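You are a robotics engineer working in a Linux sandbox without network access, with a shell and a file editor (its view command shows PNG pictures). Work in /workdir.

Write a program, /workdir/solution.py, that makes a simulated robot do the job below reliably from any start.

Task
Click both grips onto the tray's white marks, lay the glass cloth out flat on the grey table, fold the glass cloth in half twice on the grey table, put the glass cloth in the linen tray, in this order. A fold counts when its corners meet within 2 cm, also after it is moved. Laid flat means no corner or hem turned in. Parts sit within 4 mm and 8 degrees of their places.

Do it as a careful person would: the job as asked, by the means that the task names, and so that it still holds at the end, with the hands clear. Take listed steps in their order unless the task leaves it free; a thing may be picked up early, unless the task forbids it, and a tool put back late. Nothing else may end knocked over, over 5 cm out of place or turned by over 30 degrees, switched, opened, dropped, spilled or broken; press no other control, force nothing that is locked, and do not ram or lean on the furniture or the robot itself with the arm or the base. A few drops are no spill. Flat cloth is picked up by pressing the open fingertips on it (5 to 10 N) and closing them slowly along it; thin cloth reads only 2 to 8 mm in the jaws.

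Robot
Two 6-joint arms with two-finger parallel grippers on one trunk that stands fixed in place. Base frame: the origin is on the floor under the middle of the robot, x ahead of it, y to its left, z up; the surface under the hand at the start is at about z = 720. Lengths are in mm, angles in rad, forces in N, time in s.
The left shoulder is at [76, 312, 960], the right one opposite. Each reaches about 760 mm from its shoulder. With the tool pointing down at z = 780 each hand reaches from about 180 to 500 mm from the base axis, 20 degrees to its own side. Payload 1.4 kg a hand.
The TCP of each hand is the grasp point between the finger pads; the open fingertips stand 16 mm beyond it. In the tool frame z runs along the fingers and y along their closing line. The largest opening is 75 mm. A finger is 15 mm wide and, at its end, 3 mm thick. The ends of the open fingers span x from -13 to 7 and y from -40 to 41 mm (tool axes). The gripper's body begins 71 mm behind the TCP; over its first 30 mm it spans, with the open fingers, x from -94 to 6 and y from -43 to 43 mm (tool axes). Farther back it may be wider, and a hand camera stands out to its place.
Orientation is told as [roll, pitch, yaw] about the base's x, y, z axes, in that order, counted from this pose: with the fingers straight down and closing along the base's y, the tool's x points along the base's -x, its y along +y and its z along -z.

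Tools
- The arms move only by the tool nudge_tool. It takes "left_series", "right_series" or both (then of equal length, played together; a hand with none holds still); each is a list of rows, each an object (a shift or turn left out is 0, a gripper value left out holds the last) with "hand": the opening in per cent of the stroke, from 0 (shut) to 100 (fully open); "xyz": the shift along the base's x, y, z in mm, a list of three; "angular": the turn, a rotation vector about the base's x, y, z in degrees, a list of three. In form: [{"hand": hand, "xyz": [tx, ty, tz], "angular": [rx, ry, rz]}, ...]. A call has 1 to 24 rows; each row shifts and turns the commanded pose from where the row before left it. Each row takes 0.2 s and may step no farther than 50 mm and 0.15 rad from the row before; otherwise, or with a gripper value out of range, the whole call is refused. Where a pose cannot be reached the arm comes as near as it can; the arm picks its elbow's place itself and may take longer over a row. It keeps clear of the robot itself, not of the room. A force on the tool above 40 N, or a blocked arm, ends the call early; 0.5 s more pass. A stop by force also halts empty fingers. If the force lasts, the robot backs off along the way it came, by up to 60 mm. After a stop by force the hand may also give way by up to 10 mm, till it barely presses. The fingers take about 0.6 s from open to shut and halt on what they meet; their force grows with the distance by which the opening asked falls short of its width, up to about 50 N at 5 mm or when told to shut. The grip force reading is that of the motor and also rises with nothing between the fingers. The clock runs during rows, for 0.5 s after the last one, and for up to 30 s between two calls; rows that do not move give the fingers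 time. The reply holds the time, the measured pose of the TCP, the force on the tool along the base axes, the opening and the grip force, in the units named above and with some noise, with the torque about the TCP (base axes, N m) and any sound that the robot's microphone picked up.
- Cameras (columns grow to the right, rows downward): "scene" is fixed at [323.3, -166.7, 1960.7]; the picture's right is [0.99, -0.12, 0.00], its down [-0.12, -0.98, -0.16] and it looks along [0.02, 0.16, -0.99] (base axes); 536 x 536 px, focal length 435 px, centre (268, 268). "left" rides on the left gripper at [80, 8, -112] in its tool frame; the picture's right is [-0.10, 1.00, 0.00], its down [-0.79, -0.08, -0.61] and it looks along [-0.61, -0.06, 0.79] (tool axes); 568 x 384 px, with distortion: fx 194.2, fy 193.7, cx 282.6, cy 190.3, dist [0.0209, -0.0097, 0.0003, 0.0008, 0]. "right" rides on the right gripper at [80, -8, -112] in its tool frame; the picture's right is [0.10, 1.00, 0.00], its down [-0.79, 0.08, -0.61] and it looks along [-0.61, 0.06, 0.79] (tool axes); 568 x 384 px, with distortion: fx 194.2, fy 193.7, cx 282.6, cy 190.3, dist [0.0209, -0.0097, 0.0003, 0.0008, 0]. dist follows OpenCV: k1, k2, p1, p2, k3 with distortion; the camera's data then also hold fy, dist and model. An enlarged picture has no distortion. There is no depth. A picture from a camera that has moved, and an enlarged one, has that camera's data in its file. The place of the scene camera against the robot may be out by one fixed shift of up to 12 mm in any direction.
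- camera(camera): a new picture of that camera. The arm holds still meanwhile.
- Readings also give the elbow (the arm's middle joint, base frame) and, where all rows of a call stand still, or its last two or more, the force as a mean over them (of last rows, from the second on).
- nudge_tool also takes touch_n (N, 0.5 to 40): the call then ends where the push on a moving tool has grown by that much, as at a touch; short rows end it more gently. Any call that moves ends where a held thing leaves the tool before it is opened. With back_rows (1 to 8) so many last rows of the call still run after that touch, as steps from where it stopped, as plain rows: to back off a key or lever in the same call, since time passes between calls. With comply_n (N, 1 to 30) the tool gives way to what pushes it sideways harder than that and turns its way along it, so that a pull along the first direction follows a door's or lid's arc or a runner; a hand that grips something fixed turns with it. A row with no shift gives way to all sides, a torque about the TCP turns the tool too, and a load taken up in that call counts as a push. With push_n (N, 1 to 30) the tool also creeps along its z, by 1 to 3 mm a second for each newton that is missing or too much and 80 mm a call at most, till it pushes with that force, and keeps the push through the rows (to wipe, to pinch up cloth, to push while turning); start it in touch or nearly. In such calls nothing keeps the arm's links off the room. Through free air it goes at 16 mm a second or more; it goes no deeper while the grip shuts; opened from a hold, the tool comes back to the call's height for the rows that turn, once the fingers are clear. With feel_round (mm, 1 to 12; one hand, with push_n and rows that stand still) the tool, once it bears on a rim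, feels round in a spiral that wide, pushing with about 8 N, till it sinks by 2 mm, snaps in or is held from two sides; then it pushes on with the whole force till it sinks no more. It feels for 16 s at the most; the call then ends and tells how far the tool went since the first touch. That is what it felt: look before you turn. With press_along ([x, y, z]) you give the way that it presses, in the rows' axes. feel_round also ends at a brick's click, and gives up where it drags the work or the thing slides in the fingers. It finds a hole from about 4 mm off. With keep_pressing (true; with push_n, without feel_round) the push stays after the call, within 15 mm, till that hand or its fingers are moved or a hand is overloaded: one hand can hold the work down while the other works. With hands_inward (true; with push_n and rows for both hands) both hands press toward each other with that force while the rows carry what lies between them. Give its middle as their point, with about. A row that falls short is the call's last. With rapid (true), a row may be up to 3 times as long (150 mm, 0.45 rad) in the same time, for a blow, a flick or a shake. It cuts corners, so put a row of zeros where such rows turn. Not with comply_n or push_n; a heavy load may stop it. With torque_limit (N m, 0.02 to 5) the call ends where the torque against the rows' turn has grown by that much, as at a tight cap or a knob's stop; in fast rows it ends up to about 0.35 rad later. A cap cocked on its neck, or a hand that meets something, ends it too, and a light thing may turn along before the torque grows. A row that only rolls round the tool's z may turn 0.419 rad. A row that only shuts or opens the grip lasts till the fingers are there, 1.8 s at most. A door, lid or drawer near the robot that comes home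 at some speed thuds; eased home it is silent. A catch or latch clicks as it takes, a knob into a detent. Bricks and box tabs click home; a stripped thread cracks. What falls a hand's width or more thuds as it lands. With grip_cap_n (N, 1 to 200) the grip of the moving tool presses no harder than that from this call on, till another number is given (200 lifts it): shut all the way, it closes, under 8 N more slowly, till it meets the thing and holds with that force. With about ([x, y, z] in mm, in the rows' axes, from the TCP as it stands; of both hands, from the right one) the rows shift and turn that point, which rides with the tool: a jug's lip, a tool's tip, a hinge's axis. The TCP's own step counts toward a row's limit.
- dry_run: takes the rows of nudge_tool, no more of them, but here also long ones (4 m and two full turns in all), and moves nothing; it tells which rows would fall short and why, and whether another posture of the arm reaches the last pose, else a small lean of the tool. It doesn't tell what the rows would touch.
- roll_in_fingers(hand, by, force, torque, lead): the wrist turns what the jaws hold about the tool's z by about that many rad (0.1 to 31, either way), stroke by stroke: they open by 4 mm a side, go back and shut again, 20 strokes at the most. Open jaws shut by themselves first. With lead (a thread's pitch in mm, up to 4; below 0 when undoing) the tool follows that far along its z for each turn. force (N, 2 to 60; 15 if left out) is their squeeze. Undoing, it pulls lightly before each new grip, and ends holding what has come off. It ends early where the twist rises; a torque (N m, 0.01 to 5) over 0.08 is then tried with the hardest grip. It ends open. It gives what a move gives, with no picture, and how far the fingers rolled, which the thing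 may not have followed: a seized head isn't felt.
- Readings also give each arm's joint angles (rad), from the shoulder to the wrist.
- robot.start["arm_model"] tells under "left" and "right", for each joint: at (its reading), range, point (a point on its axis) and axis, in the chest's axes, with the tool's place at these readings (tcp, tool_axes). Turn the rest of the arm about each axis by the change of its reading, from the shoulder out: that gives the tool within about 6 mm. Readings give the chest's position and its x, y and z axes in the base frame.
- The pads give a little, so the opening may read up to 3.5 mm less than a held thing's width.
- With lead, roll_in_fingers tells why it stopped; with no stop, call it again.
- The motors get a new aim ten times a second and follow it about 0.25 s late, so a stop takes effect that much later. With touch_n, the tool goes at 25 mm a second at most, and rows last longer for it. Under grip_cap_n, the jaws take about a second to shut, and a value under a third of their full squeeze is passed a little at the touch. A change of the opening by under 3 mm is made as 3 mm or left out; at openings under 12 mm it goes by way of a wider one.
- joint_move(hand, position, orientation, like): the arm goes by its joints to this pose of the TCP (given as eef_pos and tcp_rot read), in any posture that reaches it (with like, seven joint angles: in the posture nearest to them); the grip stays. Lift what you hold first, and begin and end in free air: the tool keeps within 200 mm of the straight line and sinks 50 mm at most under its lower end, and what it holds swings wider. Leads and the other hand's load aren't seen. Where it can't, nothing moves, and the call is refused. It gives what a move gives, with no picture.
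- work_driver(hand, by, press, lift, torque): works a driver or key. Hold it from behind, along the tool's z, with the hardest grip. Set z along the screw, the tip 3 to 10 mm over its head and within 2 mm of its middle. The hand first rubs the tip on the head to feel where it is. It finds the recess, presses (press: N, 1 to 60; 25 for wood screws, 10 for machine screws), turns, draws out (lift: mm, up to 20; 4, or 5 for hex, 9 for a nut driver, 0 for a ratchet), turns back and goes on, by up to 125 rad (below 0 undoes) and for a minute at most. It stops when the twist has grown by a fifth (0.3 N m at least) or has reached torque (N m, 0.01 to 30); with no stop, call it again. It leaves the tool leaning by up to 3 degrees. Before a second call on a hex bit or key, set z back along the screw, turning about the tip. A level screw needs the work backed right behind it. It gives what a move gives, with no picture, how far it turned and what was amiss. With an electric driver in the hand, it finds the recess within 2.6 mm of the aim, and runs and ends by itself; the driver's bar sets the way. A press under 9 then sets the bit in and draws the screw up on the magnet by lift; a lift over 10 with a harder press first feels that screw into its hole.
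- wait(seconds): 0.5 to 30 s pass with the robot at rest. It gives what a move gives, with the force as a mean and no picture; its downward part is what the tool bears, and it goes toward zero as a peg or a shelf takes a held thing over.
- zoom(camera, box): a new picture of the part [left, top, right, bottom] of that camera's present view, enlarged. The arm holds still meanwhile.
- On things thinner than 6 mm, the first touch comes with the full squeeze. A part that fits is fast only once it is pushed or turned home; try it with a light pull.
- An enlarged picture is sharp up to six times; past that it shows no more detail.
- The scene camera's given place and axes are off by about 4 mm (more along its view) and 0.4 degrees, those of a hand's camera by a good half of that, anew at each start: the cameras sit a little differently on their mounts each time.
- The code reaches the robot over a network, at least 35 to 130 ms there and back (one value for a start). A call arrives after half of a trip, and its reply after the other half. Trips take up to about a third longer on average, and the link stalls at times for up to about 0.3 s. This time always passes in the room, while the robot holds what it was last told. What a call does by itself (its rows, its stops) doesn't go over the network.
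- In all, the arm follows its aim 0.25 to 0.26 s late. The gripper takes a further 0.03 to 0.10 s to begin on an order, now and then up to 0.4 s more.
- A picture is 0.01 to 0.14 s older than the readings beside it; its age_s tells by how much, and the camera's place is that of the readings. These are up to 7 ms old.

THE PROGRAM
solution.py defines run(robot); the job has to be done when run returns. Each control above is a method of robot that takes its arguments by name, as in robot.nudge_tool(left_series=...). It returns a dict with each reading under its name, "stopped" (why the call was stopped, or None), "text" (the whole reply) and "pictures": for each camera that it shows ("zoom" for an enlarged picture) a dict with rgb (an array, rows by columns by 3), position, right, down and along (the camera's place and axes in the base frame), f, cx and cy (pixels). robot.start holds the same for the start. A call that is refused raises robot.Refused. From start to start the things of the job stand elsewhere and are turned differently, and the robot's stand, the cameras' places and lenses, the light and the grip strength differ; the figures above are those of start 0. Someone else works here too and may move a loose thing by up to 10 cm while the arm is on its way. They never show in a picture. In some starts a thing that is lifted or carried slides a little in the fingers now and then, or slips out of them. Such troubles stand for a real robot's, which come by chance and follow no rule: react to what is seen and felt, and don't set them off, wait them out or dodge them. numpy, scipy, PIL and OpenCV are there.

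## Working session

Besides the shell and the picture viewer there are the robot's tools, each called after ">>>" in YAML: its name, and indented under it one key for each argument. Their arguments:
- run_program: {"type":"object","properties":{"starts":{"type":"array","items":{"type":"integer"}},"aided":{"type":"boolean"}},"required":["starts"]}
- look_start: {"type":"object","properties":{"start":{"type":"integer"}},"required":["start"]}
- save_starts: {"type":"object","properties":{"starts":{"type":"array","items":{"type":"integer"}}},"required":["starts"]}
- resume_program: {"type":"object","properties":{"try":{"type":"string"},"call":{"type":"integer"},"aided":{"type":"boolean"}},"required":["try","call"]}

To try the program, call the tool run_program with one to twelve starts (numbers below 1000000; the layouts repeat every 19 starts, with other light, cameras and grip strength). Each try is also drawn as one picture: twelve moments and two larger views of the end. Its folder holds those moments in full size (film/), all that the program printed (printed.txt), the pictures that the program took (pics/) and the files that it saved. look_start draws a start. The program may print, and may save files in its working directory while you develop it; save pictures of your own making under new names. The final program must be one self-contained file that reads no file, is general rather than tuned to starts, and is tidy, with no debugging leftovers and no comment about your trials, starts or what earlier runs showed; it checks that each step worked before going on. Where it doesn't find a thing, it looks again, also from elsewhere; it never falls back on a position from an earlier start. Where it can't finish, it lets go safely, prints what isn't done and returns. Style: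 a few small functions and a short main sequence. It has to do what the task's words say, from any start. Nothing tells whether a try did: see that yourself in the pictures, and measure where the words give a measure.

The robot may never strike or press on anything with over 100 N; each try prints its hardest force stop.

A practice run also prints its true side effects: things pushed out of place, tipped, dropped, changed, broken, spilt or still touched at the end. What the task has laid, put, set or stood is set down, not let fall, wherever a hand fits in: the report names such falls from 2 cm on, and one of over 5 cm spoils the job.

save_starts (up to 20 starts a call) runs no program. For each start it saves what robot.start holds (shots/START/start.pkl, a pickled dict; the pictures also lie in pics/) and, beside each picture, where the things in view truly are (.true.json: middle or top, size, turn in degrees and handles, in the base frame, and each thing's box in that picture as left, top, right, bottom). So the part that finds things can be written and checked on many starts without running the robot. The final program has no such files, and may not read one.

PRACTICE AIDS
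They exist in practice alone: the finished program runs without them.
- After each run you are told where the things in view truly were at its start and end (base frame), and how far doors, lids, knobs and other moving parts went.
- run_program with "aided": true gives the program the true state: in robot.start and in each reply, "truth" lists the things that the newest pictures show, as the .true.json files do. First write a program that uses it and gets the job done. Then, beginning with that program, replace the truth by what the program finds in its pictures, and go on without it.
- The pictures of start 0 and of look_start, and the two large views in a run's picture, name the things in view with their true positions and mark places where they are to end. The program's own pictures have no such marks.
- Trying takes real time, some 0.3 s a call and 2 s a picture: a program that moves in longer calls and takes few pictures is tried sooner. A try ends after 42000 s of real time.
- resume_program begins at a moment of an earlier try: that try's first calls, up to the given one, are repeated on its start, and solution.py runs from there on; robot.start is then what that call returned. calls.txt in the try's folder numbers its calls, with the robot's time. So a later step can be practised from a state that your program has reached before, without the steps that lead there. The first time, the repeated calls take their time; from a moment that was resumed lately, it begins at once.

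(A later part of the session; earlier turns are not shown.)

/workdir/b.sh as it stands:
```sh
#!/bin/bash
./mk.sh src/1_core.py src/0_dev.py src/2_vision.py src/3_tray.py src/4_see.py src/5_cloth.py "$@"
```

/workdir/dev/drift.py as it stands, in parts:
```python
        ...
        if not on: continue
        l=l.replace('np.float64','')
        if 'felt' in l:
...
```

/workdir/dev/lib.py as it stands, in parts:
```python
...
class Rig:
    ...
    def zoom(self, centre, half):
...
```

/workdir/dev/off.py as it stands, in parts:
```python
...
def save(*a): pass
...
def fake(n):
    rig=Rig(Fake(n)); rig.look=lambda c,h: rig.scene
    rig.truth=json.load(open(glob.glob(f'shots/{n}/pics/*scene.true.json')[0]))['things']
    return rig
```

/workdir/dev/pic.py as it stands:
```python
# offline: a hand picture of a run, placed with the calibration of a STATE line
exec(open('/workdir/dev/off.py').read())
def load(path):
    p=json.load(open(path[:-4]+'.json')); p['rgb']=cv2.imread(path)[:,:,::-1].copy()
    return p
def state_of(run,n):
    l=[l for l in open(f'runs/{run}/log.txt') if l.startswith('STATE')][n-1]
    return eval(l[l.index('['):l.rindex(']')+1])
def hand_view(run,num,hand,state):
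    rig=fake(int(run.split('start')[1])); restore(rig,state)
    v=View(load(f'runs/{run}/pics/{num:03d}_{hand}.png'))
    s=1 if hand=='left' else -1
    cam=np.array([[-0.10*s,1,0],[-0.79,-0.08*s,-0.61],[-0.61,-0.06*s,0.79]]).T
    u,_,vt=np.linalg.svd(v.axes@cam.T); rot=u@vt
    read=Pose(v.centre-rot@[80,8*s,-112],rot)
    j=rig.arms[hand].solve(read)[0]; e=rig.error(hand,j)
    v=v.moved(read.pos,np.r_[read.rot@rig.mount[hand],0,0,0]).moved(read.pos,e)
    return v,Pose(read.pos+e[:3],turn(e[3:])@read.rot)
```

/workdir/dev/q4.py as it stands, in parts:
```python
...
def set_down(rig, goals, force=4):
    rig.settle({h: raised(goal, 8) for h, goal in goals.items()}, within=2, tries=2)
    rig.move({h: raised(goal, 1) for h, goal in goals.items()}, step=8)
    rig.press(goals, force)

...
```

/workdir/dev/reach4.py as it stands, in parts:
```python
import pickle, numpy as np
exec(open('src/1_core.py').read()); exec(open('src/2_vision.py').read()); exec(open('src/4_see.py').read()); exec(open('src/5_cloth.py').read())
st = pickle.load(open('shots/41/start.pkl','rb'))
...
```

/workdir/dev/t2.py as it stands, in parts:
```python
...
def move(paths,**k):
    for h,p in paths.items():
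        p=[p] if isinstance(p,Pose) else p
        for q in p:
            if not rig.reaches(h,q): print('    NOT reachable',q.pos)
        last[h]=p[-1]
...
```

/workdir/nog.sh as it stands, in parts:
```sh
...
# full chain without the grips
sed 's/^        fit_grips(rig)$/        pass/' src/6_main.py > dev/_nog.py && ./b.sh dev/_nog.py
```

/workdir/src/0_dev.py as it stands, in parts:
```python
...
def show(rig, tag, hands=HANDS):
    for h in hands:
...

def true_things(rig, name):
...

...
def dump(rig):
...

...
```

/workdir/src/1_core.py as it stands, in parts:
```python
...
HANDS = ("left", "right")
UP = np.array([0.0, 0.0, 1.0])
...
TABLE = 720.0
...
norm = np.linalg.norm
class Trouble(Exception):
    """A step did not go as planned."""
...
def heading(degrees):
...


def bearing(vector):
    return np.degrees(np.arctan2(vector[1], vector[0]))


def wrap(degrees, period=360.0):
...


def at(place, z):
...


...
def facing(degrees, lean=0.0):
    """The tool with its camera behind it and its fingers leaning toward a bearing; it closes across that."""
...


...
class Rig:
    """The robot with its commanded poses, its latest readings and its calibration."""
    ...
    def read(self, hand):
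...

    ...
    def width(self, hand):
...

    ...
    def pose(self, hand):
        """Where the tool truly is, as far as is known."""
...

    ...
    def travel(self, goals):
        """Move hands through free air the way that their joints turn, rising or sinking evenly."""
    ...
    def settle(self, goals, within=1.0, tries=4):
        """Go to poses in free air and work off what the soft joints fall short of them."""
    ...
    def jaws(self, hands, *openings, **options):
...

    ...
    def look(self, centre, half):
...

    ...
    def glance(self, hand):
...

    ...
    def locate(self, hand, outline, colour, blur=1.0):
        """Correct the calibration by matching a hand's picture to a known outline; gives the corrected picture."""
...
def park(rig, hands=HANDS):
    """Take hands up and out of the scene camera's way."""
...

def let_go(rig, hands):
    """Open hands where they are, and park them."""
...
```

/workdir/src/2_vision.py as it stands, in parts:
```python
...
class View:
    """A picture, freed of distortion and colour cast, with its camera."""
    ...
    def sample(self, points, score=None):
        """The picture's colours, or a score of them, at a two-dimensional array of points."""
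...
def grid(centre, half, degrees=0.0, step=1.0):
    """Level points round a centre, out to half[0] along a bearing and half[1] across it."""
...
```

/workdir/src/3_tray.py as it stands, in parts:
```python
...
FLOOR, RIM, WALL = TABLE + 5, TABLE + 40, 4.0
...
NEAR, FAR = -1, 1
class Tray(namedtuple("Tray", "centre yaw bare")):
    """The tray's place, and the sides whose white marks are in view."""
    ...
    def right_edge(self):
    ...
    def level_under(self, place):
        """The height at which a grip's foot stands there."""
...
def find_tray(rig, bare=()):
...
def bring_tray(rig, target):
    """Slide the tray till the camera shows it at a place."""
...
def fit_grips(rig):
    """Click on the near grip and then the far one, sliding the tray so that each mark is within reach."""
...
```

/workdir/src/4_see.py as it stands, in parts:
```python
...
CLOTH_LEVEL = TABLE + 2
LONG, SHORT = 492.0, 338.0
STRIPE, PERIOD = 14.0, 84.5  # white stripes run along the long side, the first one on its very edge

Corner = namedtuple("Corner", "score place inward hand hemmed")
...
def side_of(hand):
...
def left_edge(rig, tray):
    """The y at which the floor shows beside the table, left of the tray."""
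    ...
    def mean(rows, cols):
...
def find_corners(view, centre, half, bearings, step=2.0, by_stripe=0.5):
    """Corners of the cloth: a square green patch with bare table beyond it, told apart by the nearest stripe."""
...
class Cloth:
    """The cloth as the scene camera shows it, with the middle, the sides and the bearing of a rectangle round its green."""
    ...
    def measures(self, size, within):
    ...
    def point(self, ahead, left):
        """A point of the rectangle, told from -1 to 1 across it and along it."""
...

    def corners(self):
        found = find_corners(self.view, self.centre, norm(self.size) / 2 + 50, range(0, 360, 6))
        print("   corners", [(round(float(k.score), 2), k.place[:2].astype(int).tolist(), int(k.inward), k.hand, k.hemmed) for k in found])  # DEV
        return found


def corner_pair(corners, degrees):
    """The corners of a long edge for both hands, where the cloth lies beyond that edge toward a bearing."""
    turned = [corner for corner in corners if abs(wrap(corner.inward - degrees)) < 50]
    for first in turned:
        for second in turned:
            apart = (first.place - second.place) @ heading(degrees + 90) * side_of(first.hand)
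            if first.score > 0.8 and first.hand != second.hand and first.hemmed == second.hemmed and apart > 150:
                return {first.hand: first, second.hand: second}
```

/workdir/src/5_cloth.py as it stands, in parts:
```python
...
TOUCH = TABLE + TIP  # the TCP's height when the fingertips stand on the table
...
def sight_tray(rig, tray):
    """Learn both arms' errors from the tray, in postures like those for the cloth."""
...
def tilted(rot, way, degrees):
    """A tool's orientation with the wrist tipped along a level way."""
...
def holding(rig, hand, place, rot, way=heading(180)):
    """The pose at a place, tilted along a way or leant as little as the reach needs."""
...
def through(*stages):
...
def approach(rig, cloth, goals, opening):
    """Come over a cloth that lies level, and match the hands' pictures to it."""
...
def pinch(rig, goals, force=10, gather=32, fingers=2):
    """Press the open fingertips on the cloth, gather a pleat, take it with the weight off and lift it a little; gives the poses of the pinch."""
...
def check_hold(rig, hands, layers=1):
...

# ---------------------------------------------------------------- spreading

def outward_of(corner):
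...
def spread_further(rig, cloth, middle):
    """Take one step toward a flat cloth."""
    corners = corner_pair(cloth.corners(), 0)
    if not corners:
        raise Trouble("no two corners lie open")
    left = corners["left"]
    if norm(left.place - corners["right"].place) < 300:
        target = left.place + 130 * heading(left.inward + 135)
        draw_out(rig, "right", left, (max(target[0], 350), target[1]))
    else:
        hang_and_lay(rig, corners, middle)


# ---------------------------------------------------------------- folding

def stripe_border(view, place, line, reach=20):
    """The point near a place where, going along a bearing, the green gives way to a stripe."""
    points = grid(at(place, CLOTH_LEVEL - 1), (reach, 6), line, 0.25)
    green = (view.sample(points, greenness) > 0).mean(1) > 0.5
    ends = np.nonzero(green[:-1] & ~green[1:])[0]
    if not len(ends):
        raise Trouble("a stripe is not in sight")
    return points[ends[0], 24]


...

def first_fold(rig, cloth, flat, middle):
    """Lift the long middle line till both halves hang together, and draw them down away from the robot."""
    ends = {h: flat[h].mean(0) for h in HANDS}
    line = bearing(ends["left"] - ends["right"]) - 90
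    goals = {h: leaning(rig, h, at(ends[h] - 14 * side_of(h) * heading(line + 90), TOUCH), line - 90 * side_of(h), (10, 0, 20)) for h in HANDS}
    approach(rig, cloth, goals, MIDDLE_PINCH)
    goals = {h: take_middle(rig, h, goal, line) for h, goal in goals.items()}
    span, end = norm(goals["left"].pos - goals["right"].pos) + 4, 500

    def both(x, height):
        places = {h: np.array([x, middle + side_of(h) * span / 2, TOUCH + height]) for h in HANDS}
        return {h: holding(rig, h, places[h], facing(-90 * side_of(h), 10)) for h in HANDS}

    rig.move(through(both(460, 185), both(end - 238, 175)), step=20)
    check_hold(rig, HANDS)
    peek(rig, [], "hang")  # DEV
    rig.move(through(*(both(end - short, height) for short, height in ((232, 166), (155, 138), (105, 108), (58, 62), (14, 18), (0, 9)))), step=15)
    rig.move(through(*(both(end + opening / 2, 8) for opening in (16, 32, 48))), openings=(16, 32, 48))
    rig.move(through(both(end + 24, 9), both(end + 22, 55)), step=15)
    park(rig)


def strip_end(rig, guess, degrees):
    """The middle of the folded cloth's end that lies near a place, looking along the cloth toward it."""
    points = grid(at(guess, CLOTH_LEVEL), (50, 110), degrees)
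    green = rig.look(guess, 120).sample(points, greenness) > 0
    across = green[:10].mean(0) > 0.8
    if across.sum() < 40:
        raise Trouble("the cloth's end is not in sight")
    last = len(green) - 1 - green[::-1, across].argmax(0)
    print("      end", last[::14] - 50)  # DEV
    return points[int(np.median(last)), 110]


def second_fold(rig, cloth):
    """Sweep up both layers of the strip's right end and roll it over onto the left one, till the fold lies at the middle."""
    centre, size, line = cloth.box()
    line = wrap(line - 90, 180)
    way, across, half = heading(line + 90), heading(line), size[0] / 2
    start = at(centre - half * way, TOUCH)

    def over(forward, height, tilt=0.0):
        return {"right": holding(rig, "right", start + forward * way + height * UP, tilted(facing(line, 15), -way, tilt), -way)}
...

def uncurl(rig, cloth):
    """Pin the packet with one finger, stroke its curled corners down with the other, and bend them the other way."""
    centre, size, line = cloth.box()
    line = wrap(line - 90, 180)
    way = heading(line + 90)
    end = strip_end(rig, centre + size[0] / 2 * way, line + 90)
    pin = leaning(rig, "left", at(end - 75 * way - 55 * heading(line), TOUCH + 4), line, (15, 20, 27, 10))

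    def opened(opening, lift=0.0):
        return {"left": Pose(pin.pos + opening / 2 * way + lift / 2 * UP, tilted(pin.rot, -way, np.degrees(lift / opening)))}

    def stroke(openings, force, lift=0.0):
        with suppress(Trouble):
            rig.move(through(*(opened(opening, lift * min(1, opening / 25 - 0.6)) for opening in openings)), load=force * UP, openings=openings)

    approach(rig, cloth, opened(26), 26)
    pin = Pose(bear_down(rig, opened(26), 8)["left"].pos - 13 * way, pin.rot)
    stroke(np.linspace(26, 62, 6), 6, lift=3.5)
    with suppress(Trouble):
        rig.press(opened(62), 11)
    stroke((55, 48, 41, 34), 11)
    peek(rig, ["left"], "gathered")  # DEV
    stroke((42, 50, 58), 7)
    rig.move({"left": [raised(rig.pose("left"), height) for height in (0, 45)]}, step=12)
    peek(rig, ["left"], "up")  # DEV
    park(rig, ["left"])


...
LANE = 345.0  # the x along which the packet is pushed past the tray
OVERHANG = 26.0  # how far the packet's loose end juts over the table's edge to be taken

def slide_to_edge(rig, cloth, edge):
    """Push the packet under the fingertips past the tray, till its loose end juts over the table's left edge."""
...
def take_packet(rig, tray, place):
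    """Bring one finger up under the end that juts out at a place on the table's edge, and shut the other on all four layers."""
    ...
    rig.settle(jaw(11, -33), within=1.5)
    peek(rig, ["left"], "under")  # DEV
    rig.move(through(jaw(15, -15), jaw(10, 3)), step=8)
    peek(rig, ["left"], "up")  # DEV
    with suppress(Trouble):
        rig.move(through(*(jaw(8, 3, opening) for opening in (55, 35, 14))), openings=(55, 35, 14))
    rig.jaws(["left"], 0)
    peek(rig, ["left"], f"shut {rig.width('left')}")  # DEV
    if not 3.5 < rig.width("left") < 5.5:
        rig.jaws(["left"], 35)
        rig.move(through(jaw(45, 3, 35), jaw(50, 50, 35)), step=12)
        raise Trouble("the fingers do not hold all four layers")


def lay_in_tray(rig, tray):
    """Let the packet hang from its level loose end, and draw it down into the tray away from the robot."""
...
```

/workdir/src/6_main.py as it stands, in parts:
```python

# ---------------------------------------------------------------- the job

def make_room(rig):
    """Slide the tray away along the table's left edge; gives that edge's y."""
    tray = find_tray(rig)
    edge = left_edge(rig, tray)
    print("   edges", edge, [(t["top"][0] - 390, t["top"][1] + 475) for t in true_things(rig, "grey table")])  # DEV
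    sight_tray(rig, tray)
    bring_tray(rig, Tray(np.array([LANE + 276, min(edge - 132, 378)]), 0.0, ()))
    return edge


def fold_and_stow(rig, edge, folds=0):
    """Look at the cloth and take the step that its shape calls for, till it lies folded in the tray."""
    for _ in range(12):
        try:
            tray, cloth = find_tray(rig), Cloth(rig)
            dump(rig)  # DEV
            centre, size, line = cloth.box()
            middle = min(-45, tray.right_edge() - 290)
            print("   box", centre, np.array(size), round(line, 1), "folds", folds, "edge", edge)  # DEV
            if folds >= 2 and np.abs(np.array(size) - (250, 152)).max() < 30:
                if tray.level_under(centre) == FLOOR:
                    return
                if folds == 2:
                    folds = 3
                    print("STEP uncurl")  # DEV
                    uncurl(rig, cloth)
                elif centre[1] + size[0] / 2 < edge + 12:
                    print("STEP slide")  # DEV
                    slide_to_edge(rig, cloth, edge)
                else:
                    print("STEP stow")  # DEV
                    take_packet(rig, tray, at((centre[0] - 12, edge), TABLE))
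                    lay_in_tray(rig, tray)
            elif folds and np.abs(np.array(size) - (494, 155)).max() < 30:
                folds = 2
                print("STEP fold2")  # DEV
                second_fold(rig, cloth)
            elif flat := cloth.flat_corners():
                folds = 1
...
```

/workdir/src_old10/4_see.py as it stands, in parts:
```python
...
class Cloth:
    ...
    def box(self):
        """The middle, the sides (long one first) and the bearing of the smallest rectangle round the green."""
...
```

```bash
cd /workdir; python3 - <<'E'
def sub(f,a,b):
    s=open(f).read(); assert s.count(a)==1,(f,a,s.count(a)); open(f,'w').write(s.replace(a,b))
def between(f,a,b,new):
    s=open(f).read(); i=s.index(a); j=s.index(b,i) if b else len(s); open(f,'w').write(s[:i]+new+s[j:])
f='src/4_see.py'
between(f,'def corner_pair',None,'''def near_pair(corners):
    """The corners of the white hem for both hands, where the cloth lies beyond that hem."""
    turned = [corner for corner in corners if corner.hemmed and abs(corner.inward) < 50]
    for first, second in product(turned, turned):
        if first.score > 0.75 and first.hand != second.hand and (first.place - second.place)[1] * side_of(first.hand) > 150:
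            return {first.hand: first, second.hand: second}
''')
sub(f,'''STRIPE, PERIOD = 14.0, 84.5  # white stripes run along the long side, the first one on its very edge
''','''STRIPE = 14.0  # white stripes run along the long side, the first one on its very edge
FLAT, STRIP, PACKET = (497.0, 323.0), (497.0, 158.0), (252.0, 158.0)  # what the green measures after none, one and two folds
''')
f='src/5_cloth.py'
sub(f,'corners = corner_pair(cloth.corners(), 0)','corners = near_pair(cloth.corners())')
sub(f,'''# ---------------------------------------------------------------- folding
''','''def lies_flat(rig, cloth):
    """Whether the cloth has its full size and all corners out; a hand looks at those that the scene camera does not show."""
    def among(corners, place, inward):
        return any(each.score > 0.72 and norm(each.place - place) < 34 and abs(wrap(each.inward - inward)) < 25 for each in corners)

    if not cloth.measures(FLAT, 16):
        return False
    corners = cloth.corners()
    for hand, ahead in product(HANDS, (-1, 1)):
        place, inward = cloth.point(ahead, side_of(hand)), cloth.line + 90 + 90 * ahead
        if not among(corners, place, inward):
            rig.travel({hand: holding(rig, hand, at(cloth.point(0.3 * ahead, side_of(hand)), TOUCH + 90), facing(cloth.line - 90 * side_of(hand), 10))})
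            seen = find_corners(rig.locate(hand, cloth.outline, greenness), place, 70, inward + np.arange(-15, 16, 5), step=1.0)
            print("   hand sees", hand, ahead, [(round(float(k.score), 2), (k.place - place)[:2].round(1).tolist(), int(k.inward), k.hand, k.hemmed) for k in seen])  # DEV
            park(rig, [hand])
            if not among(seen, place, inward):
                return False
    return True


# ---------------------------------------------------------------- folding

def end_near(rig, guess, degrees):
    """The middle of the cloth's end that lies near a place, looking along the cloth toward it."""
    points = grid(at(guess, CLOTH_LEVEL), (50, 110), degrees)
    green = rig.look(guess, 120).sample(points, greenness) > 0
    across = green[:10].mean(0) > 0.8
    if across.sum() < 40:
        raise Trouble("the cloth's end is not in sight")
    last = len(green) - 1 - green[::-1, across].argmax(0)
    print("      end", last[::14] - 50)  # DEV
    return points[int(np.median(last)), 110]


def end_of(rig, cloth, hand):
    return end_near(rig, cloth.point(0, side_of(hand)), cloth.line + 90 * side_of(hand))

''')
between(f,'def strip_end','def second_fold','')
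sub(f,'''def stripe_border(view, place, line, reach=20):''','''def stripe_border(view, place, line, reach=20, level=CLOTH_LEVEL - 1):''')
sub(f,'grid(at(place, CLOTH_LEVEL - 1), (reach, 6)','grid(at(place, level), (reach, 6)')
sub(f,'''def first_fold(rig, cloth, flat, middle):''','''def first_fold(rig, cloth, middle):''')
sub(f,'''    ends = {h: flat[h].mean(0) for h in HANDS}
    line = bearing(ends["left"] - ends["right"]) - 90
''','''    ends, line = {h: end_of(rig, cloth, h) for h in HANDS}, cloth.line
''')
between(f,'def second_fold','def uncurl','''def askew(rig, line, lower):
    """How far the half that the right hand is laying down lies too far ahead, judged by its stripe and that of the lower half."""
    view, place, backs = rig.glance("right"), rig.pose("right").pos, np.array([45, 60, 75, 90])
    seen = [stripe_border(view, place - back * heading(line + 90), line, 40, TABLE + 5) @ heading(line) for back in backs]
    print("      top stripe", np.array(seen) - lower, "hand", round(place @ heading(line) - lower, 1)); save("peek", view.image)  # DEV
    return np.polyfit(backs, seen, 1)[1] - lower + 13.5


def second_fold(rig, cloth):
    """Sweep up both layers of the strip's right end and roll it over onto the left one, till the fold lies at the middle."""
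    line, half, start = cloth.line, cloth.size[0] / 2, at(cloth.point(0, -1), TOUCH)
    way, across = heading(line + 90), heading(line)

    def over(forward, height, tilt=0.0):
        return {"right": holding(rig, "right", start + forward * way + height * UP, tilted(facing(line, 15), -way, tilt), -way)}

    def stripe_at(forward):
        return stripe_border(rig.glance("right"), start + forward * way, line, 35) @ across

    approach(rig, cloth, over(19, 1, 2.4), 52)
    rig.settle(over(19, 9, 2.4))
    held = stripe_at(25) + 12  # the pinch draws the corners in a little
    held -= pinch(rig, over(19, 1, 2.4))["right"].pos @ across
    check_hold(rig, ["right"], layers=2)
    far = end_of(rig, cloth, "left")
    lower = stripe_border(rig.look(far, 120), far - 20 * way, line, 35) @ across
    rig.move(through(over(70, 70), over(160, 140), over(half, 175)), step=20)
    start = at(far - 2 * half * way, TOUCH)
    rig.move(over(2 * half - 150, 125), step=15)
    forward = 2 * half - 62
    for _ in range(5):
        with suppress(Trouble):
            seen = stripe_at(2 * half - 20)
            print("   lower", round(seen - lower, 1), "held", round(held, 1))  # DEV
            lower = seen if abs(seen - lower) < 16 else lower
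        start += (lower - held - start @ across) * across
        if _ and excess < 2.5:
            break
        rig.settle(over(forward, 60), within=2, tries=2)
        excess = 0.4 * (2 * half - 44 - forward)
        with suppress(Trouble):
            excess = (far - end_near(rig, far - half * way, line - 90)) @ way - half + 6
        print("   at", round(forward - 2 * half), "excess", round(excess, 1))  # DEV
        forward += np.clip(1.5 * excess, 7, 30) * (excess >= 2.5)
    for tries_left in (2, 1, 0):
        rig.settle(over(forward + 6, 18), within=2, tries=1)
        miss = 0.0
        with suppress(Trouble):
            miss = np.clip(askew(rig, line, lower), -20, 20)
        print("   askew", round(miss, 1))  # DEV
        if abs(miss) < 4 or not tries_left:
            break
        rig.move(over(forward - 30, 95), step=15)
        start -= 0.8 * miss * across
        rig.move(over(forward - 30, 95))
        rig.settle(over(forward, 60), within=2, tries=2)
    rig.jaws(["right"], 14, 30, 30)
    with suppress(Trouble): print("   askew open", round(askew(rig, line, lower), 1))  # DEV
    rig.move(through(over(forward + 41, 16), over(forward + 47, 35), over(forward + 47, 70)), step=10)
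    park(rig, ["right"])


''')
sub(f,'''    centre, size, line = cloth.box()
    line = wrap(line - 90, 180)
    way = heading(line + 90)
    end = strip_end(rig, centre + size[0] / 2 * way, line + 90)
    pin =''','''    line, way, end = cloth.line, heading(cloth.line + 90), end_of(rig, cloth, "left")
    pin =''')
sub(f,'''    centre, size, line = cloth.box()
    line = wrap(line - 90, 180)
    way = heading(line + 90)
    end = strip_end(rig, centre + size[0] / 2 * way, line + 90)
    start =''','''    line, way, end = cloth.line, heading(cloth.line + 90), end_of(rig, cloth, "left")
    start =''')
sub(f,'OVERHANG = 26.0','OVERHANG = 31.0')
sub(f,'if not 3.5 < rig.width("left") < 5.5:','if not 2.8 < rig.width("left") < 6.5:')
sub(f,'''# ---------------------------------------------------------------- spreading
''','''def set_down(rig):
    """Draw what the hands still hold of the cloth down onto the table, and let go of it."""
    poses = {h: rig.pose(h) for h in HANDS if 1 < rig.width(h) < 8 and rig.pose(h).pos[2] > TOUCH + 45}
    if poses:
        with suppress(Trouble):
            rig.move({h: holding(rig, h, at((LANE, pose.pos[1]), TOUCH + 20), facing(bearing(pose.rot[:, 1]) - 90, 10)) for h, pose in poses.items()}, step=20)
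    let_go(rig, HANDS)


# ---------------------------------------------------------------- spreading
''')
open('src/6_main.py','w').write('''

# ---------------------------------------------------------------- the job

def make_room(rig):
    """Slide the tray away along the table's left edge; gives that edge's y."""
    tray = find_tray(rig)
    edge = left_edge(rig, tray)
    print("   edges", edge, [(t["top"][0] - 390, t["top"][1] + 475) for t in true_things(rig, "grey table")])  # DEV
    sight_tray(rig, tray)
    bring_tray(rig, Tray(np.array([LANE + 276, min(edge - 132, 378)]), 0.0, ()))
    return edge


def fold_and_stow(rig, edge, folds=0):
    """Look at the cloth and take the step that its shape calls for, till it lies folded in the tray."""
    spreads = 0  # DEV
    for _ in range(12):
        try:
            tray, cloth = find_tray(rig), Cloth(rig)
            dump(rig)  # DEV
            middle = min(-45, tray.right_edge() - 290)
            print("   box", cloth.centre, cloth.size, round(cloth.line, 1), "folds", folds, "edge", edge)  # DEV
            if tray.level_under(cloth.centre) == FLOOR:
                return
            if folds >= 2 and cloth.measures(PACKET, 30):
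                if folds == 2:
                    folds = 3
                    print("STEP uncurl")  # DEV
                    uncurl(rig, cloth)
                elif cloth.point(0, 1)[1] < edge + 14:
                    print("STEP slide")  # DEV
                    slide_to_edge(rig, cloth, edge)
                else:
                    print("STEP stow")  # DEV
                    take_packet(rig, tray, at((cloth.centre[0] - 12, edge), TABLE))
                    lay_in_tray(rig, tray)
            elif folds and cloth.measures(STRIP, 18):
                folds = 2
                print("STEP fold2")  # DEV
                second_fold(rig, cloth)
            elif lies_flat(rig, cloth):
                folds = 1
                print("STEP fold1")  # DEV
                first_fold(rig, cloth, middle)
            else:
                spreads += 1  # DEV
                if spreads > 3: break  # DEV
                folds = 0
                print("STEP spread")  # DEV
                spread_further(rig, cloth, middle)
        except Trouble as trouble:
            print(f"Looking again: {trouble}.")
            if "no two corners" in str(trouble): break  # DEV
            set_down(rig)
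    raise Trouble("the cloth is not folded in the tray")


def run(robot):
    rig = Rig(robot)
    try:
        park(rig)
        home = find_tray(rig)
        fit_grips(rig)
        fold_and_stow(rig, make_room(rig))
        print("STEP home")  # DEV
        bring_tray(rig, home)
        Cloth(rig)  # DEV
    except Trouble as trouble:
        builtins.print("FAILED", trouble)  # DEV
        let_go(rig, HANDS)
''')
E
grep -n "PERIOD\|strip_end" src/*.py; cat > dev/t6.py <<'E'
exec(open('/workdir/dev/pic.py').read())
import builtins
print=builtins.print
def true_corners(r): pass
for n in list(range(0,39))+list(range(40,60)):
    rig=fake(n)
    try:
        t=find_tray(rig,[NEAR,FAR])
    except Trouble as e: print(n,'tray',e)
# zoomed pictures of the runs
for run in ['156_start59','156_start45','156_start40','156_start54']:
    zs=sorted(glob.glob(f'runs/{run}/pics/*zoom.png'))
    rig=fake(int(run.split('start')[1]))
    for z in zs[-3:]:
        p=load(z)
        if abs(p['position'][2]-1960)>200: continue
        v=View(p); rig.look=lambda c,h: v
        try: print(run,z[-12:],find_tray(rig))
        except Trouble as e: print(run,z[-12:],e)
        if '59' in run:
            try:
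                c=Cloth(rig); print(near_pair(c.corners()))
            except Trouble as e: print(e)
E
python3 dev/t6.py 2>&1 | cut -c1-260 | sed 's/np.float64//g' | tail -85
```

```text
   tray [443.  255.4] -0.25 [([442.0, 261.0, 740.0], 0.0)]
   tray [429.9 250. ] -1.44 [([440.0, 248.0, 740.0], -1.0)]
   tray [407.6 292.6] 9.69 [([405.0, 291.0, 740.0], 10.0)]
   tray [457.4 295.3] -3.29 [([454.0, 299.0, 740.0], -3.0)]
   tray [383.3 263.5] 0.74 [([390.0, 259.0, 740.0], 1.0)]
   tray [444.  251.3] -9.5 [([447.0, 250.0, 740.0], -9.0)]
   tray [393.9 368.3] -0.92 [([392.0, 369.0, 740.0], -1.0)]
   tray [387.6 330.5] -1.82 [([392.0, 319.0, 740.0], -1.0)]
   tray [440.3 256.6] 2.66 [([446.0, 254.0, 740.0], 3.0)]
   tray [498.7 220.3] -2.04 [([505.0, 218.0, 740.0], -2.0)]
   tray [406.5 356. ] -2.69 [([401.0, 353.0, 740.0], -2.0)]
   tray [397.4 300. ] 3.91 [([392.0, 298.0, 740.0], 4.0)]
   tray [501.8 278.3] -5.51 [([499.0, 259.0, 740.0], -5.0)]
   tray [398.1 359.6] -3.92 [([394.0, 358.0, 740.0], -4.0)]
   tray [447.2 239.3] 6.07 [([449.0, 234.0, 740.0], 6.0)]
   tray [436.7 256.2] 1.58 [([442.0, 255.0, 740.0], 1.0)]
   tray [396.  350.9] -4.43 [([400.0, 364.0, 740.0], -4.0)]
   tray [414.1 364.6] -1.42 [([397.0, 372.0, 740.0], -1.0)]
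   tray [436.7 276.2] 0.24 [([442.0, 273.0, 740.0], 0.0)]
   tray [452.4 255.1] -0.98 [([442.0, 261.0, 740.0], 0.0)]
   tray [439.5 242.4] -1.37 [([440.0, 248.0, 740.0], -1.0)]
   tray [416.6 285.2] 9.81 [([405.0, 291.0, 740.0], 10.0)]
   tray [453.3 290.9] -3.34 [([454.0, 299.0, 740.0], -3.0)]
   tray [396.5 259.2] 0.88 [([390.0, 259.0, 740.0], 1.0)]
   tray [442.8 241.7] -9.68 [([447.0, 250.0, 740.0], -9.0)]
   tray [396.5 378.4] -0.66 [([392.0, 369.0, 740.0], -1.0)]
   tray [384.6 305.5] -1.07 [([392.0, 319.0, 740.0], -1.0)]
   tray [443. 259.] 2.75 [([446.0, 254.0, 740.0], 3.0)]
   tray [512.  205.5] -2.15 [([505.0, 218.0, 740.0], -2.0)]
   tray [409.6 351.6] -2.85 [([401.0, 353.0, 740.0], -2.0)]
   tray [398.5 289.6] 3.77 [([392.0, 298.0, 740.0], 4.0)]
   tray [503.6 256. ] -5.72 [([499.0, 259.0, 740.0], -5.0)]
   tray [406.2 360.8] -4.3 [([394.0, 358.0, 740.0], -4.0)]
   tray [436.9 230. ] 6.01 [([449.0, 234.0, 740.0], 6.0)]
   tray [445.4 238.3] 1.77 [([442.0, 255.0, 740.0], 1.0)]
   tray [385.3 376.1] -4.2 [([400.0, 364.0, 740.0], -4.0)]
   tray [403.4 382. ] -1.14 [([397.0, 372.0, 740.0], -1.0)]
   tray [441.7 289.2] 1.22 [([442.0, 273.0, 740.0], 0.0)]
   tray [440.4 257.6] -0.5 [([442.0, 261.0, 740.0], 0.0)]
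   tray [400.8 283.3] 10.02 [([405.0, 291.0, 740.0], 10.0)]
   tray [456. 317.] -3.0 [([454.0, 299.0, 740.0], -3.0)]
   tray [390.4 272.2] 0.33 [([390.0, 259.0, 740.0], 1.0)]
   tray [443.  231.9] -9.49 [([447.0, 250.0, 740.0], -9.0)]
   tray [390.2 373.8] -0.61 [([392.0, 369.0, 740.0], -1.0)]
   tray [400.2 327.4] -1.22 [([392.0, 319.0, 740.0], -1.0)]
   tray [436.3 260.9] 3.45 [([446.0, 254.0, 740.0], 3.0)]
   tray [503.3 208.4] -1.88 [([505.0, 218.0, 740.0], -2.0)]
   tray [397.5 351.6] -2.42 [([401.0, 353.0, 740.0], -2.0)]
   tray [397.6 301.7] 3.87 [([392.0, 298.0, 740.0], 4.0)]
   tray [502.2 249.1] -4.88 [([499.0, 259.0, 740.0], -5.0)]
   tray [401.3 352.3] -3.61 [([394.0, 358.0, 740.0], -4.0)]
   tray [452.5 217.4] 6.15 [([449.0, 234.0, 740.0], 6.0)]
   tray [464.5 261.7] 1.41 [([442.0, 255.0, 740.0], 1.0)]
   tray [403.2 362.8] -3.99 [([400.0, 364.0, 740.0], -4.0)]
   tray [406.4 379.4] -1.12 [([397.0, 372.0, 740.0], -1.0)]
   tray [446.2 272.4] 0.18 [([442.0, 273.0, 740.0], 0.0)]
   tray [459.9 259.7] -0.68 [([442.0, 261.0, 740.0], 0.0)]
   tray [442.5 239.2] -1.58 [([440.0, 248.0, 740.0], -1.0)]
   tray [388.4 289. ] 9.85 [([405.0, 291.0, 740.0], 10.0)]
   tray [620.4 343.4] -0.36 [([405.0, 291.0, 740.0], 10.0)]
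156_start59 194_zoom.png Tray(centre=array([620.4, 343.4]), yaw=(-0.35833225116646833), bare=())
the cloth is not in sight
   tray [620.4 343.7] -0.23 [([405.0, 291.0, 740.0], 10.0)]
156_start59 195_zoom.png Tray(centre=array([620.4, 343.7]), yaw=(-0.23127546716953135), bare=())
   corners [(0.96, [366, -110], -18, 'left', True), (0.89, [518, -118], -120, 'left', True), (0.87, [261, -335], 54, 'left', True), (0.82, [468, -86], -126, 'right', True), (0.77, [318, -374], 60, 'right', True), (0.7, [352, -154], -18, 'right', True)]
None
156_start59 196_zoom.png the tray is not in sight
   corners [(0.94, [366, -110], -18, 'left', True), (0.9, [261, -334], 54, 'left', True), (0.9, [518, -122], -126, 'left', True), (0.84, [334, -384], 66, 'left', True), (0.83, [468, -86], -126, 'right', True), (0.63, [351, -151], -24, 'right', True)]
None
156_start45 983_zoom.png the tray is not in sight
   tray [617.4 337.8] -0.38 [([405.0, 291.0, 740.0], 10.0)]
156_start40 476_zoom.png Tray(centre=array([617.4, 337.8]), yaw=(-0.3795027557371689), bare=())
   tray [617.4 337.8] -0.38 [([405.0, 291.0, 740.0], 10.0)]
156_start40 481_zoom.png Tray(centre=array([617.4, 337.8]), yaw=(-0.37714066096806), bare=())
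   tray [617.4 337.8] -0.38 [([405.0, 291.0, 740.0], 10.0)]
156_start40 486_zoom.png Tray(centre=array([617.4, 337.8]), yaw=(-0.3783855822045977), bare=())
   tray [616.7 385.7] 0.57 [([400.0, 364.0, 740.0], -4.0)]
156_start54 495_zoom.png Tray(centre=array([616.7, 385.7]), yaw=(0.5694913544488256), bare=())
   tray [616.7 385.7] 0.57 [([400.0, 364.0, 740.0], -4.0)]
156_start54 500_zoom.png Tray(centre=array([616.7, 385.7]), yaw=(0.5722723569719886), bare=())
   tray [616.7 385.7] 0.57 [([400.0, 364.0, 740.0], -4.0)]
156_start54 505_zoom.png Tray(centre=array([616.7, 385.7]), yaw=(0.5690259777399542), bare=())
```

```bash
cd /workdir; python3 - <<'E'
def sub(f,a,b):
    s=open(f).read(); assert s.count(a)==1,(f,a,s.count(a)); open(f,'w').write(s.replace(a,b))
f='src/4_see.py'
sub(f,'''    def corners(self):
        found = find_corners(self.view, self.centre, norm(self.size) / 2 + 50, range(0, 360, 6))''','''    def corners(self, bearings):
        found = find_corners(self.view, self.centre, norm(self.size) / 2 + 50, bearings)''')
sub(f,'''def near_pair(corners):''','''def near_pair(cloth):''')
sub(f,'''    turned = [corner for corner in corners if corner.hemmed and abs(corner.inward) < 50]
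    for first, second in product(turned, turned):''','''    hemmed = [corner for corner in cloth.corners(range(-48, 49, 6)) if corner.hemmed]
    for first, second in product(hemmed, hemmed):''')
f='src/5_cloth.py'
sub(f,'near_pair(cloth.corners())','near_pair(cloth)')
sub(f,'''    def among(corners, place, inward):
        return any(each.score > 0.72 and norm(each.place - place) < 34 and abs(wrap(each.inward - inward)) < 25 for each in corners)

    if not cloth.measures(FLAT, 16):
        return False
    corners = cloth.corners()
    for hand, ahead in product(HANDS, (-1, 1)):
        place, inward = cloth.point(ahead, side_of(hand)), cloth.line + 90 + 90 * ahead
        if not among(corners, place, inward):
''','''    def shows(view, place, inward):
        seen = find_corners(view, place, 80, inward + np.arange(-15, 16, 5), step=1.0)
        print("   shows", [(round(float(k.score), 2), (k.place - place)[:2].round(1).tolist(), int(k.inward), k.hand, k.hemmed) for k in seen])  # DEV
        return any(corner.score > 0.72 and norm(corner.place - place) < 34 for corner in seen)

    if not cloth.measures(FLAT, 16):
        return False
    for hand, ahead in product(HANDS, (-1, 1)):
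        place, inward = cloth.point(ahead, side_of(hand)), cloth.line + 90 + 90 * ahead
        if not shows(cloth.view, place, inward):
''')
sub(f,'''            seen = find_corners(rig.locate(hand, cloth.outline, greenness), place, 70, inward + np.arange(-15, 16, 5), step=1.0)
            print("   hand sees", hand, ahead, [(round(float(k.score), 2), (k.place - place)[:2].round(1).tolist(), int(k.inward), k.hand, k.hemmed) for k in seen])  # DEV
            park(rig, [hand])
            if not among(seen, place, inward):
''','''            view = rig.locate(hand, cloth.outline, greenness)
            park(rig, [hand])
            if not shows(view, place, inward):
''')
E
cat > dev/t6.py <<'E'
exec(open('/workdir/dev/pic.py').read())
import builtins
def true_corners(r): pass
def print(*a): pass
P=builtins.print
# every close picture of the cloth in the runs
for run in sorted(glob.glob('runs/156_start*')+glob.glob('runs/148_start*')):
    rig=fake(int(run.split('start')[1])); k=0
    zs=sorted(glob.glob(f'{run}/pics/*zoom.png'))
    for a,z in zip(zs,zs[1:]):
        pa,p=json.load(open(a[:-4]+'.json')),json.load(open(z[:-4]+'.json'))
        if abs(p['position'][2]-1960)>200 or abs(pa['position'][2]-1960)>200 or int(z[-12:-9])!=int(a[-12:-9])+1 or pa['f']>800: continue
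        v=View(load(z)); views=[View(load(a)),v]; rig.look=lambda c,h: views.pop(0)
        try: c=Cloth(rig)
        except Trouble as e: continue
        if c.size[0]<100: continue
        k+=1
        if k>3: break
        if c.measures(FLAT,16):
            print=lambda *a: P('    ',str(a[1])[:120]) if 'shows' in a[0] else None
            try: P(run[5:],z[-12:],'flat',lies_flat(rig,c))
            except AttributeError: P(run[5:],'needs hand')
            print=lambda *a: None
        else:
            q=near_pair(c); P(run[5:],z[-12:],c.size,q and {h:(round(float(x.score),2),x.place[:2].astype(int).tolist(),int(x.inward)) for h,x in q.items()})
E
python3 dev/t6.py 2>&1 | cut -c1-200 | sed 's/np.float64//g' | tail -100
```

```text
148_start48 057_zoom.png [391.5 225. ] {'right': (0.97, [270, -261], -30), 'left': (0.88, [350, 80], -6)}
148_start48 142_zoom.png [317. 109.] None
     [(0.95, [-13.5, 0.6], 0, 'left', True)]
     [(0.98, [-2.6, -14.5], 179, 'right', False)]
     [(0.85, [-13.4, 16.6], 0, 'right', True)]
     [(0.91, [-5.5, 0.5], 179, 'left', False)]
148_start48 144_zoom.png flat True
148_start49 031_zoom.png [292.9 192. ] {'right': (0.93, [279, -306], -30), 'left': (0.92, [390, -98], -24)}
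148_start49 054_zoom.png [384.2 227.1] {'right': (0.94, [278, -307], -30), 'left': (0.86, [351, 25], -6)}
148_start49 108_zoom.png [395.5 233.1] {'right': (0.91, [259, -350], -18), 'left': (0.89, [350, 23], 0)}
148_start50 031_zoom.png [294.4 194. ] {'right': (0.92, [380, -371], -30), 'left': (0.91, [486, -165], -18)}
148_start50 054_zoom.png [396.4 233.9] {'right': (0.97, [379, -373], -30), 'left': (0.91, [447, -27], -6)}
148_start50 143_zoom.png [317.5  86.8] None
148_start51 032_zoom.png [291.7 192.8] {'left': (1.0, [392, -59], -18), 'right': (0.93, [287, -264], -30)}
148_start51 055_zoom.png [386.2 225.1] {'right': (0.97, [285, -266], -30), 'left': (0.95, [363, 70], -6)}
148_start51 143_zoom.png [316.1 150.8] None
148_start52 031_zoom.png [293.8 196.6] {'left': (0.98, [433, -171], -18), 'right': (0.84, [326, -374], -30)}
148_start52 053_zoom.png [390.8 240. ] {'right': (0.94, [324, -378], -30), 'left': (0.9, [377, -39], -6)}
     [(0.9, [-14.5, -7.1], 10, 'left', True)]
     [(0.96, [-7.1, -5.1], -175, 'right', False)]
     [(0.91, [-6.9, 24.7], 10, 'right', True)]
     [(0.92, [-9.6, -0.7], 175, 'left', False)]
148_start52 147_zoom.png flat True
148_start53 031_zoom.png [293.7 193.2] {'left': (0.92, [451, -149], -18), 'right': (0.92, [343, -353], -30)}
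148_start53 057_zoom.png [390.7 232.5] {'right': (0.97, [340, -356], -30), 'left': (0.83, [405, -13], -6)}
148_start53 150_zoom.png [317.9  87.2] None
148_start54 054_zoom.png [384.  226.2] {'right': (0.92, [277, -264], -30), 'left': (0.89, [355, 69], -6)}
148_start54 138_zoom.png [318.  66.] None
148_start54 279_zoom.png [288.  76.] None
148_start55 032_zoom.png [292.4 190.1] {'right': (0.89, [283, -249], -30), 'left': (0.88, [392, -43], -24)}
148_start55 057_zoom.png [391.5 225.9] {'left': (0.86, [354, 86], -6), 'right': (0.85, [281, -252], -30)}
148_start55 143_zoom.png [311.6 114.2] None
156_start40 159_zoom.png [294.9 191.7] {'left': (0.92, [378, -114], -18), 'right': (0.89, [271, -318], -30)}
156_start40 179_zoom.png [398.4 222.3] {'right': (1.0, [269, -322], -30), 'left': (0.88, [359, 27], -12)}
156_start40 260_zoom.png [216.  181.5] None
156_start45 001_zoom.png [238.5 154.2] None
     [(0.96, [-13.5, -1.0], 2, 'left', True)]
     [(0.95, [-4.0, -4.0], -172, 'right', False)]
     [(0.94, [-13.6, 2.0], 2, 'right', True)]
     []
156_start45 needs hand
156_start45 174_zoom.png [294.5 192.6] {'right': (0.95, [280, -304], -30), 'left': (0.93, [390, -96], -24)}
156_start47 150_zoom.png [295.9 195.7] {'right': (0.94, [371, -423], -30), 'left': (0.94, [479, -218], -18)}
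156_start47 171_zoom.png [392.  237.7] {'right': (0.97, [369, -427], -30), 'left': (0.88, [431, -86], -6)}
156_start47 256_zoom.png [182.5 181.5] None
156_start52 191_zoom.png [294.2 196.6] {'left': (0.92, [433, -171], -18), 'right': (0.85, [327, -377], -30)}
156_start52 214_zoom.png [389. 238.] {'right': (0.92, [326, -378], -30), 'left': (0.92, [381, -39], -6)}
156_start52 297_zoom.png [254.  136.8] None
156_start54 172_zoom.png [294.3 193.7] {'right': (0.94, [279, -262], -30), 'left': (0.91, [385, -56], -18)}
156_start54 197_zoom.png [381.  228.5] {'right': (0.94, [278, -265], -30), 'left': (0.9, [358, 68], -6)}
156_start54 283_zoom.png [237.  77.] None
156_start59 196_zoom.png [296.6 194.6] {'left': (0.94, [366, -110], -18), 'right': (0.86, [259, -318], -30)}
```

```bash
cd /workdir; python3 - <<'E'
def between(f,a,b,new):
    s=open(f).read(); i=s.index(a); j=s.index(b,i) if b else len(s); open(f,'w').write(s[:i]+new+s[j:])
between('src/5_cloth.py','def lies_flat','# ---------------------------------------------------------------- folding','''def flat_corner(rig, cloth, hand, ahead):
    """Where a corner of the spread cloth lies, if it lies open; a hand looks for one that the scene camera does not show."""
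    place, inward = cloth.point(ahead, side_of(hand)), cloth.line + 90 + 90 * ahead

    def shown(view):
        seen = find_corners(view, place, 80, inward + np.arange(-15, 16, 5), step=1.0)
        print("   shows", [(round(float(k.score), 2), (k.place - place)[:2].round(1).tolist(), int(k.inward), k.hand, k.hemmed) for k in seen])  # DEV
        return [corner.place for corner in seen if corner.score > 0.72 and norm(corner.place - place) < 40][:1]

    if shown(cloth.view):
        return shown(cloth.view)
    rig.travel({hand: holding(rig, hand, at(cloth.point(0.3 * ahead, side_of(hand)), TOUCH + 90), facing(cloth.line - 90 * side_of(hand), 10))})
    view = rig.locate(hand, cloth.outline, greenness)
    park(rig, [hand])
    return shown(view)


def lies_flat(rig, cloth):
    """Whether all four corners lie open, with edges of full length between them."""
    if not cloth.measures(FLAT, 16):
        return False
    ring = [place for corner in (("left", -1), ("right", -1), ("right", 1), ("left", 1)) for place in flat_corner(rig, cloth, *corner)]
    if len(ring) == 4: print("   sides", norm(ring - np.roll(ring, -1, 0), axis=1))  # DEV
    return len(ring) == 4 and (norm(ring - np.roll(ring, -1, 0), axis=1) > np.array([LONG, SHORT] * 2) - 22).all()


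''')
s=open('src/5_cloth.py').read()
s=s.replace('''    if shown(cloth.view):
        return shown(cloth.view)
''','''    if found := shown(cloth.view):
        return found
''')
open('src/5_cloth.py','w').write(s)
E
python3 dev/t6.py 2>&1 | cut -c1-200 | sed 's/np.float64//g' | grep "flat\|needs"; ./b.sh src/6_main.py
```

```text
148_start48 144_zoom.png flat True
148_start52 147_zoom.png flat False
156_start45 needs hand
built
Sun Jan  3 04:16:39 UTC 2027
```

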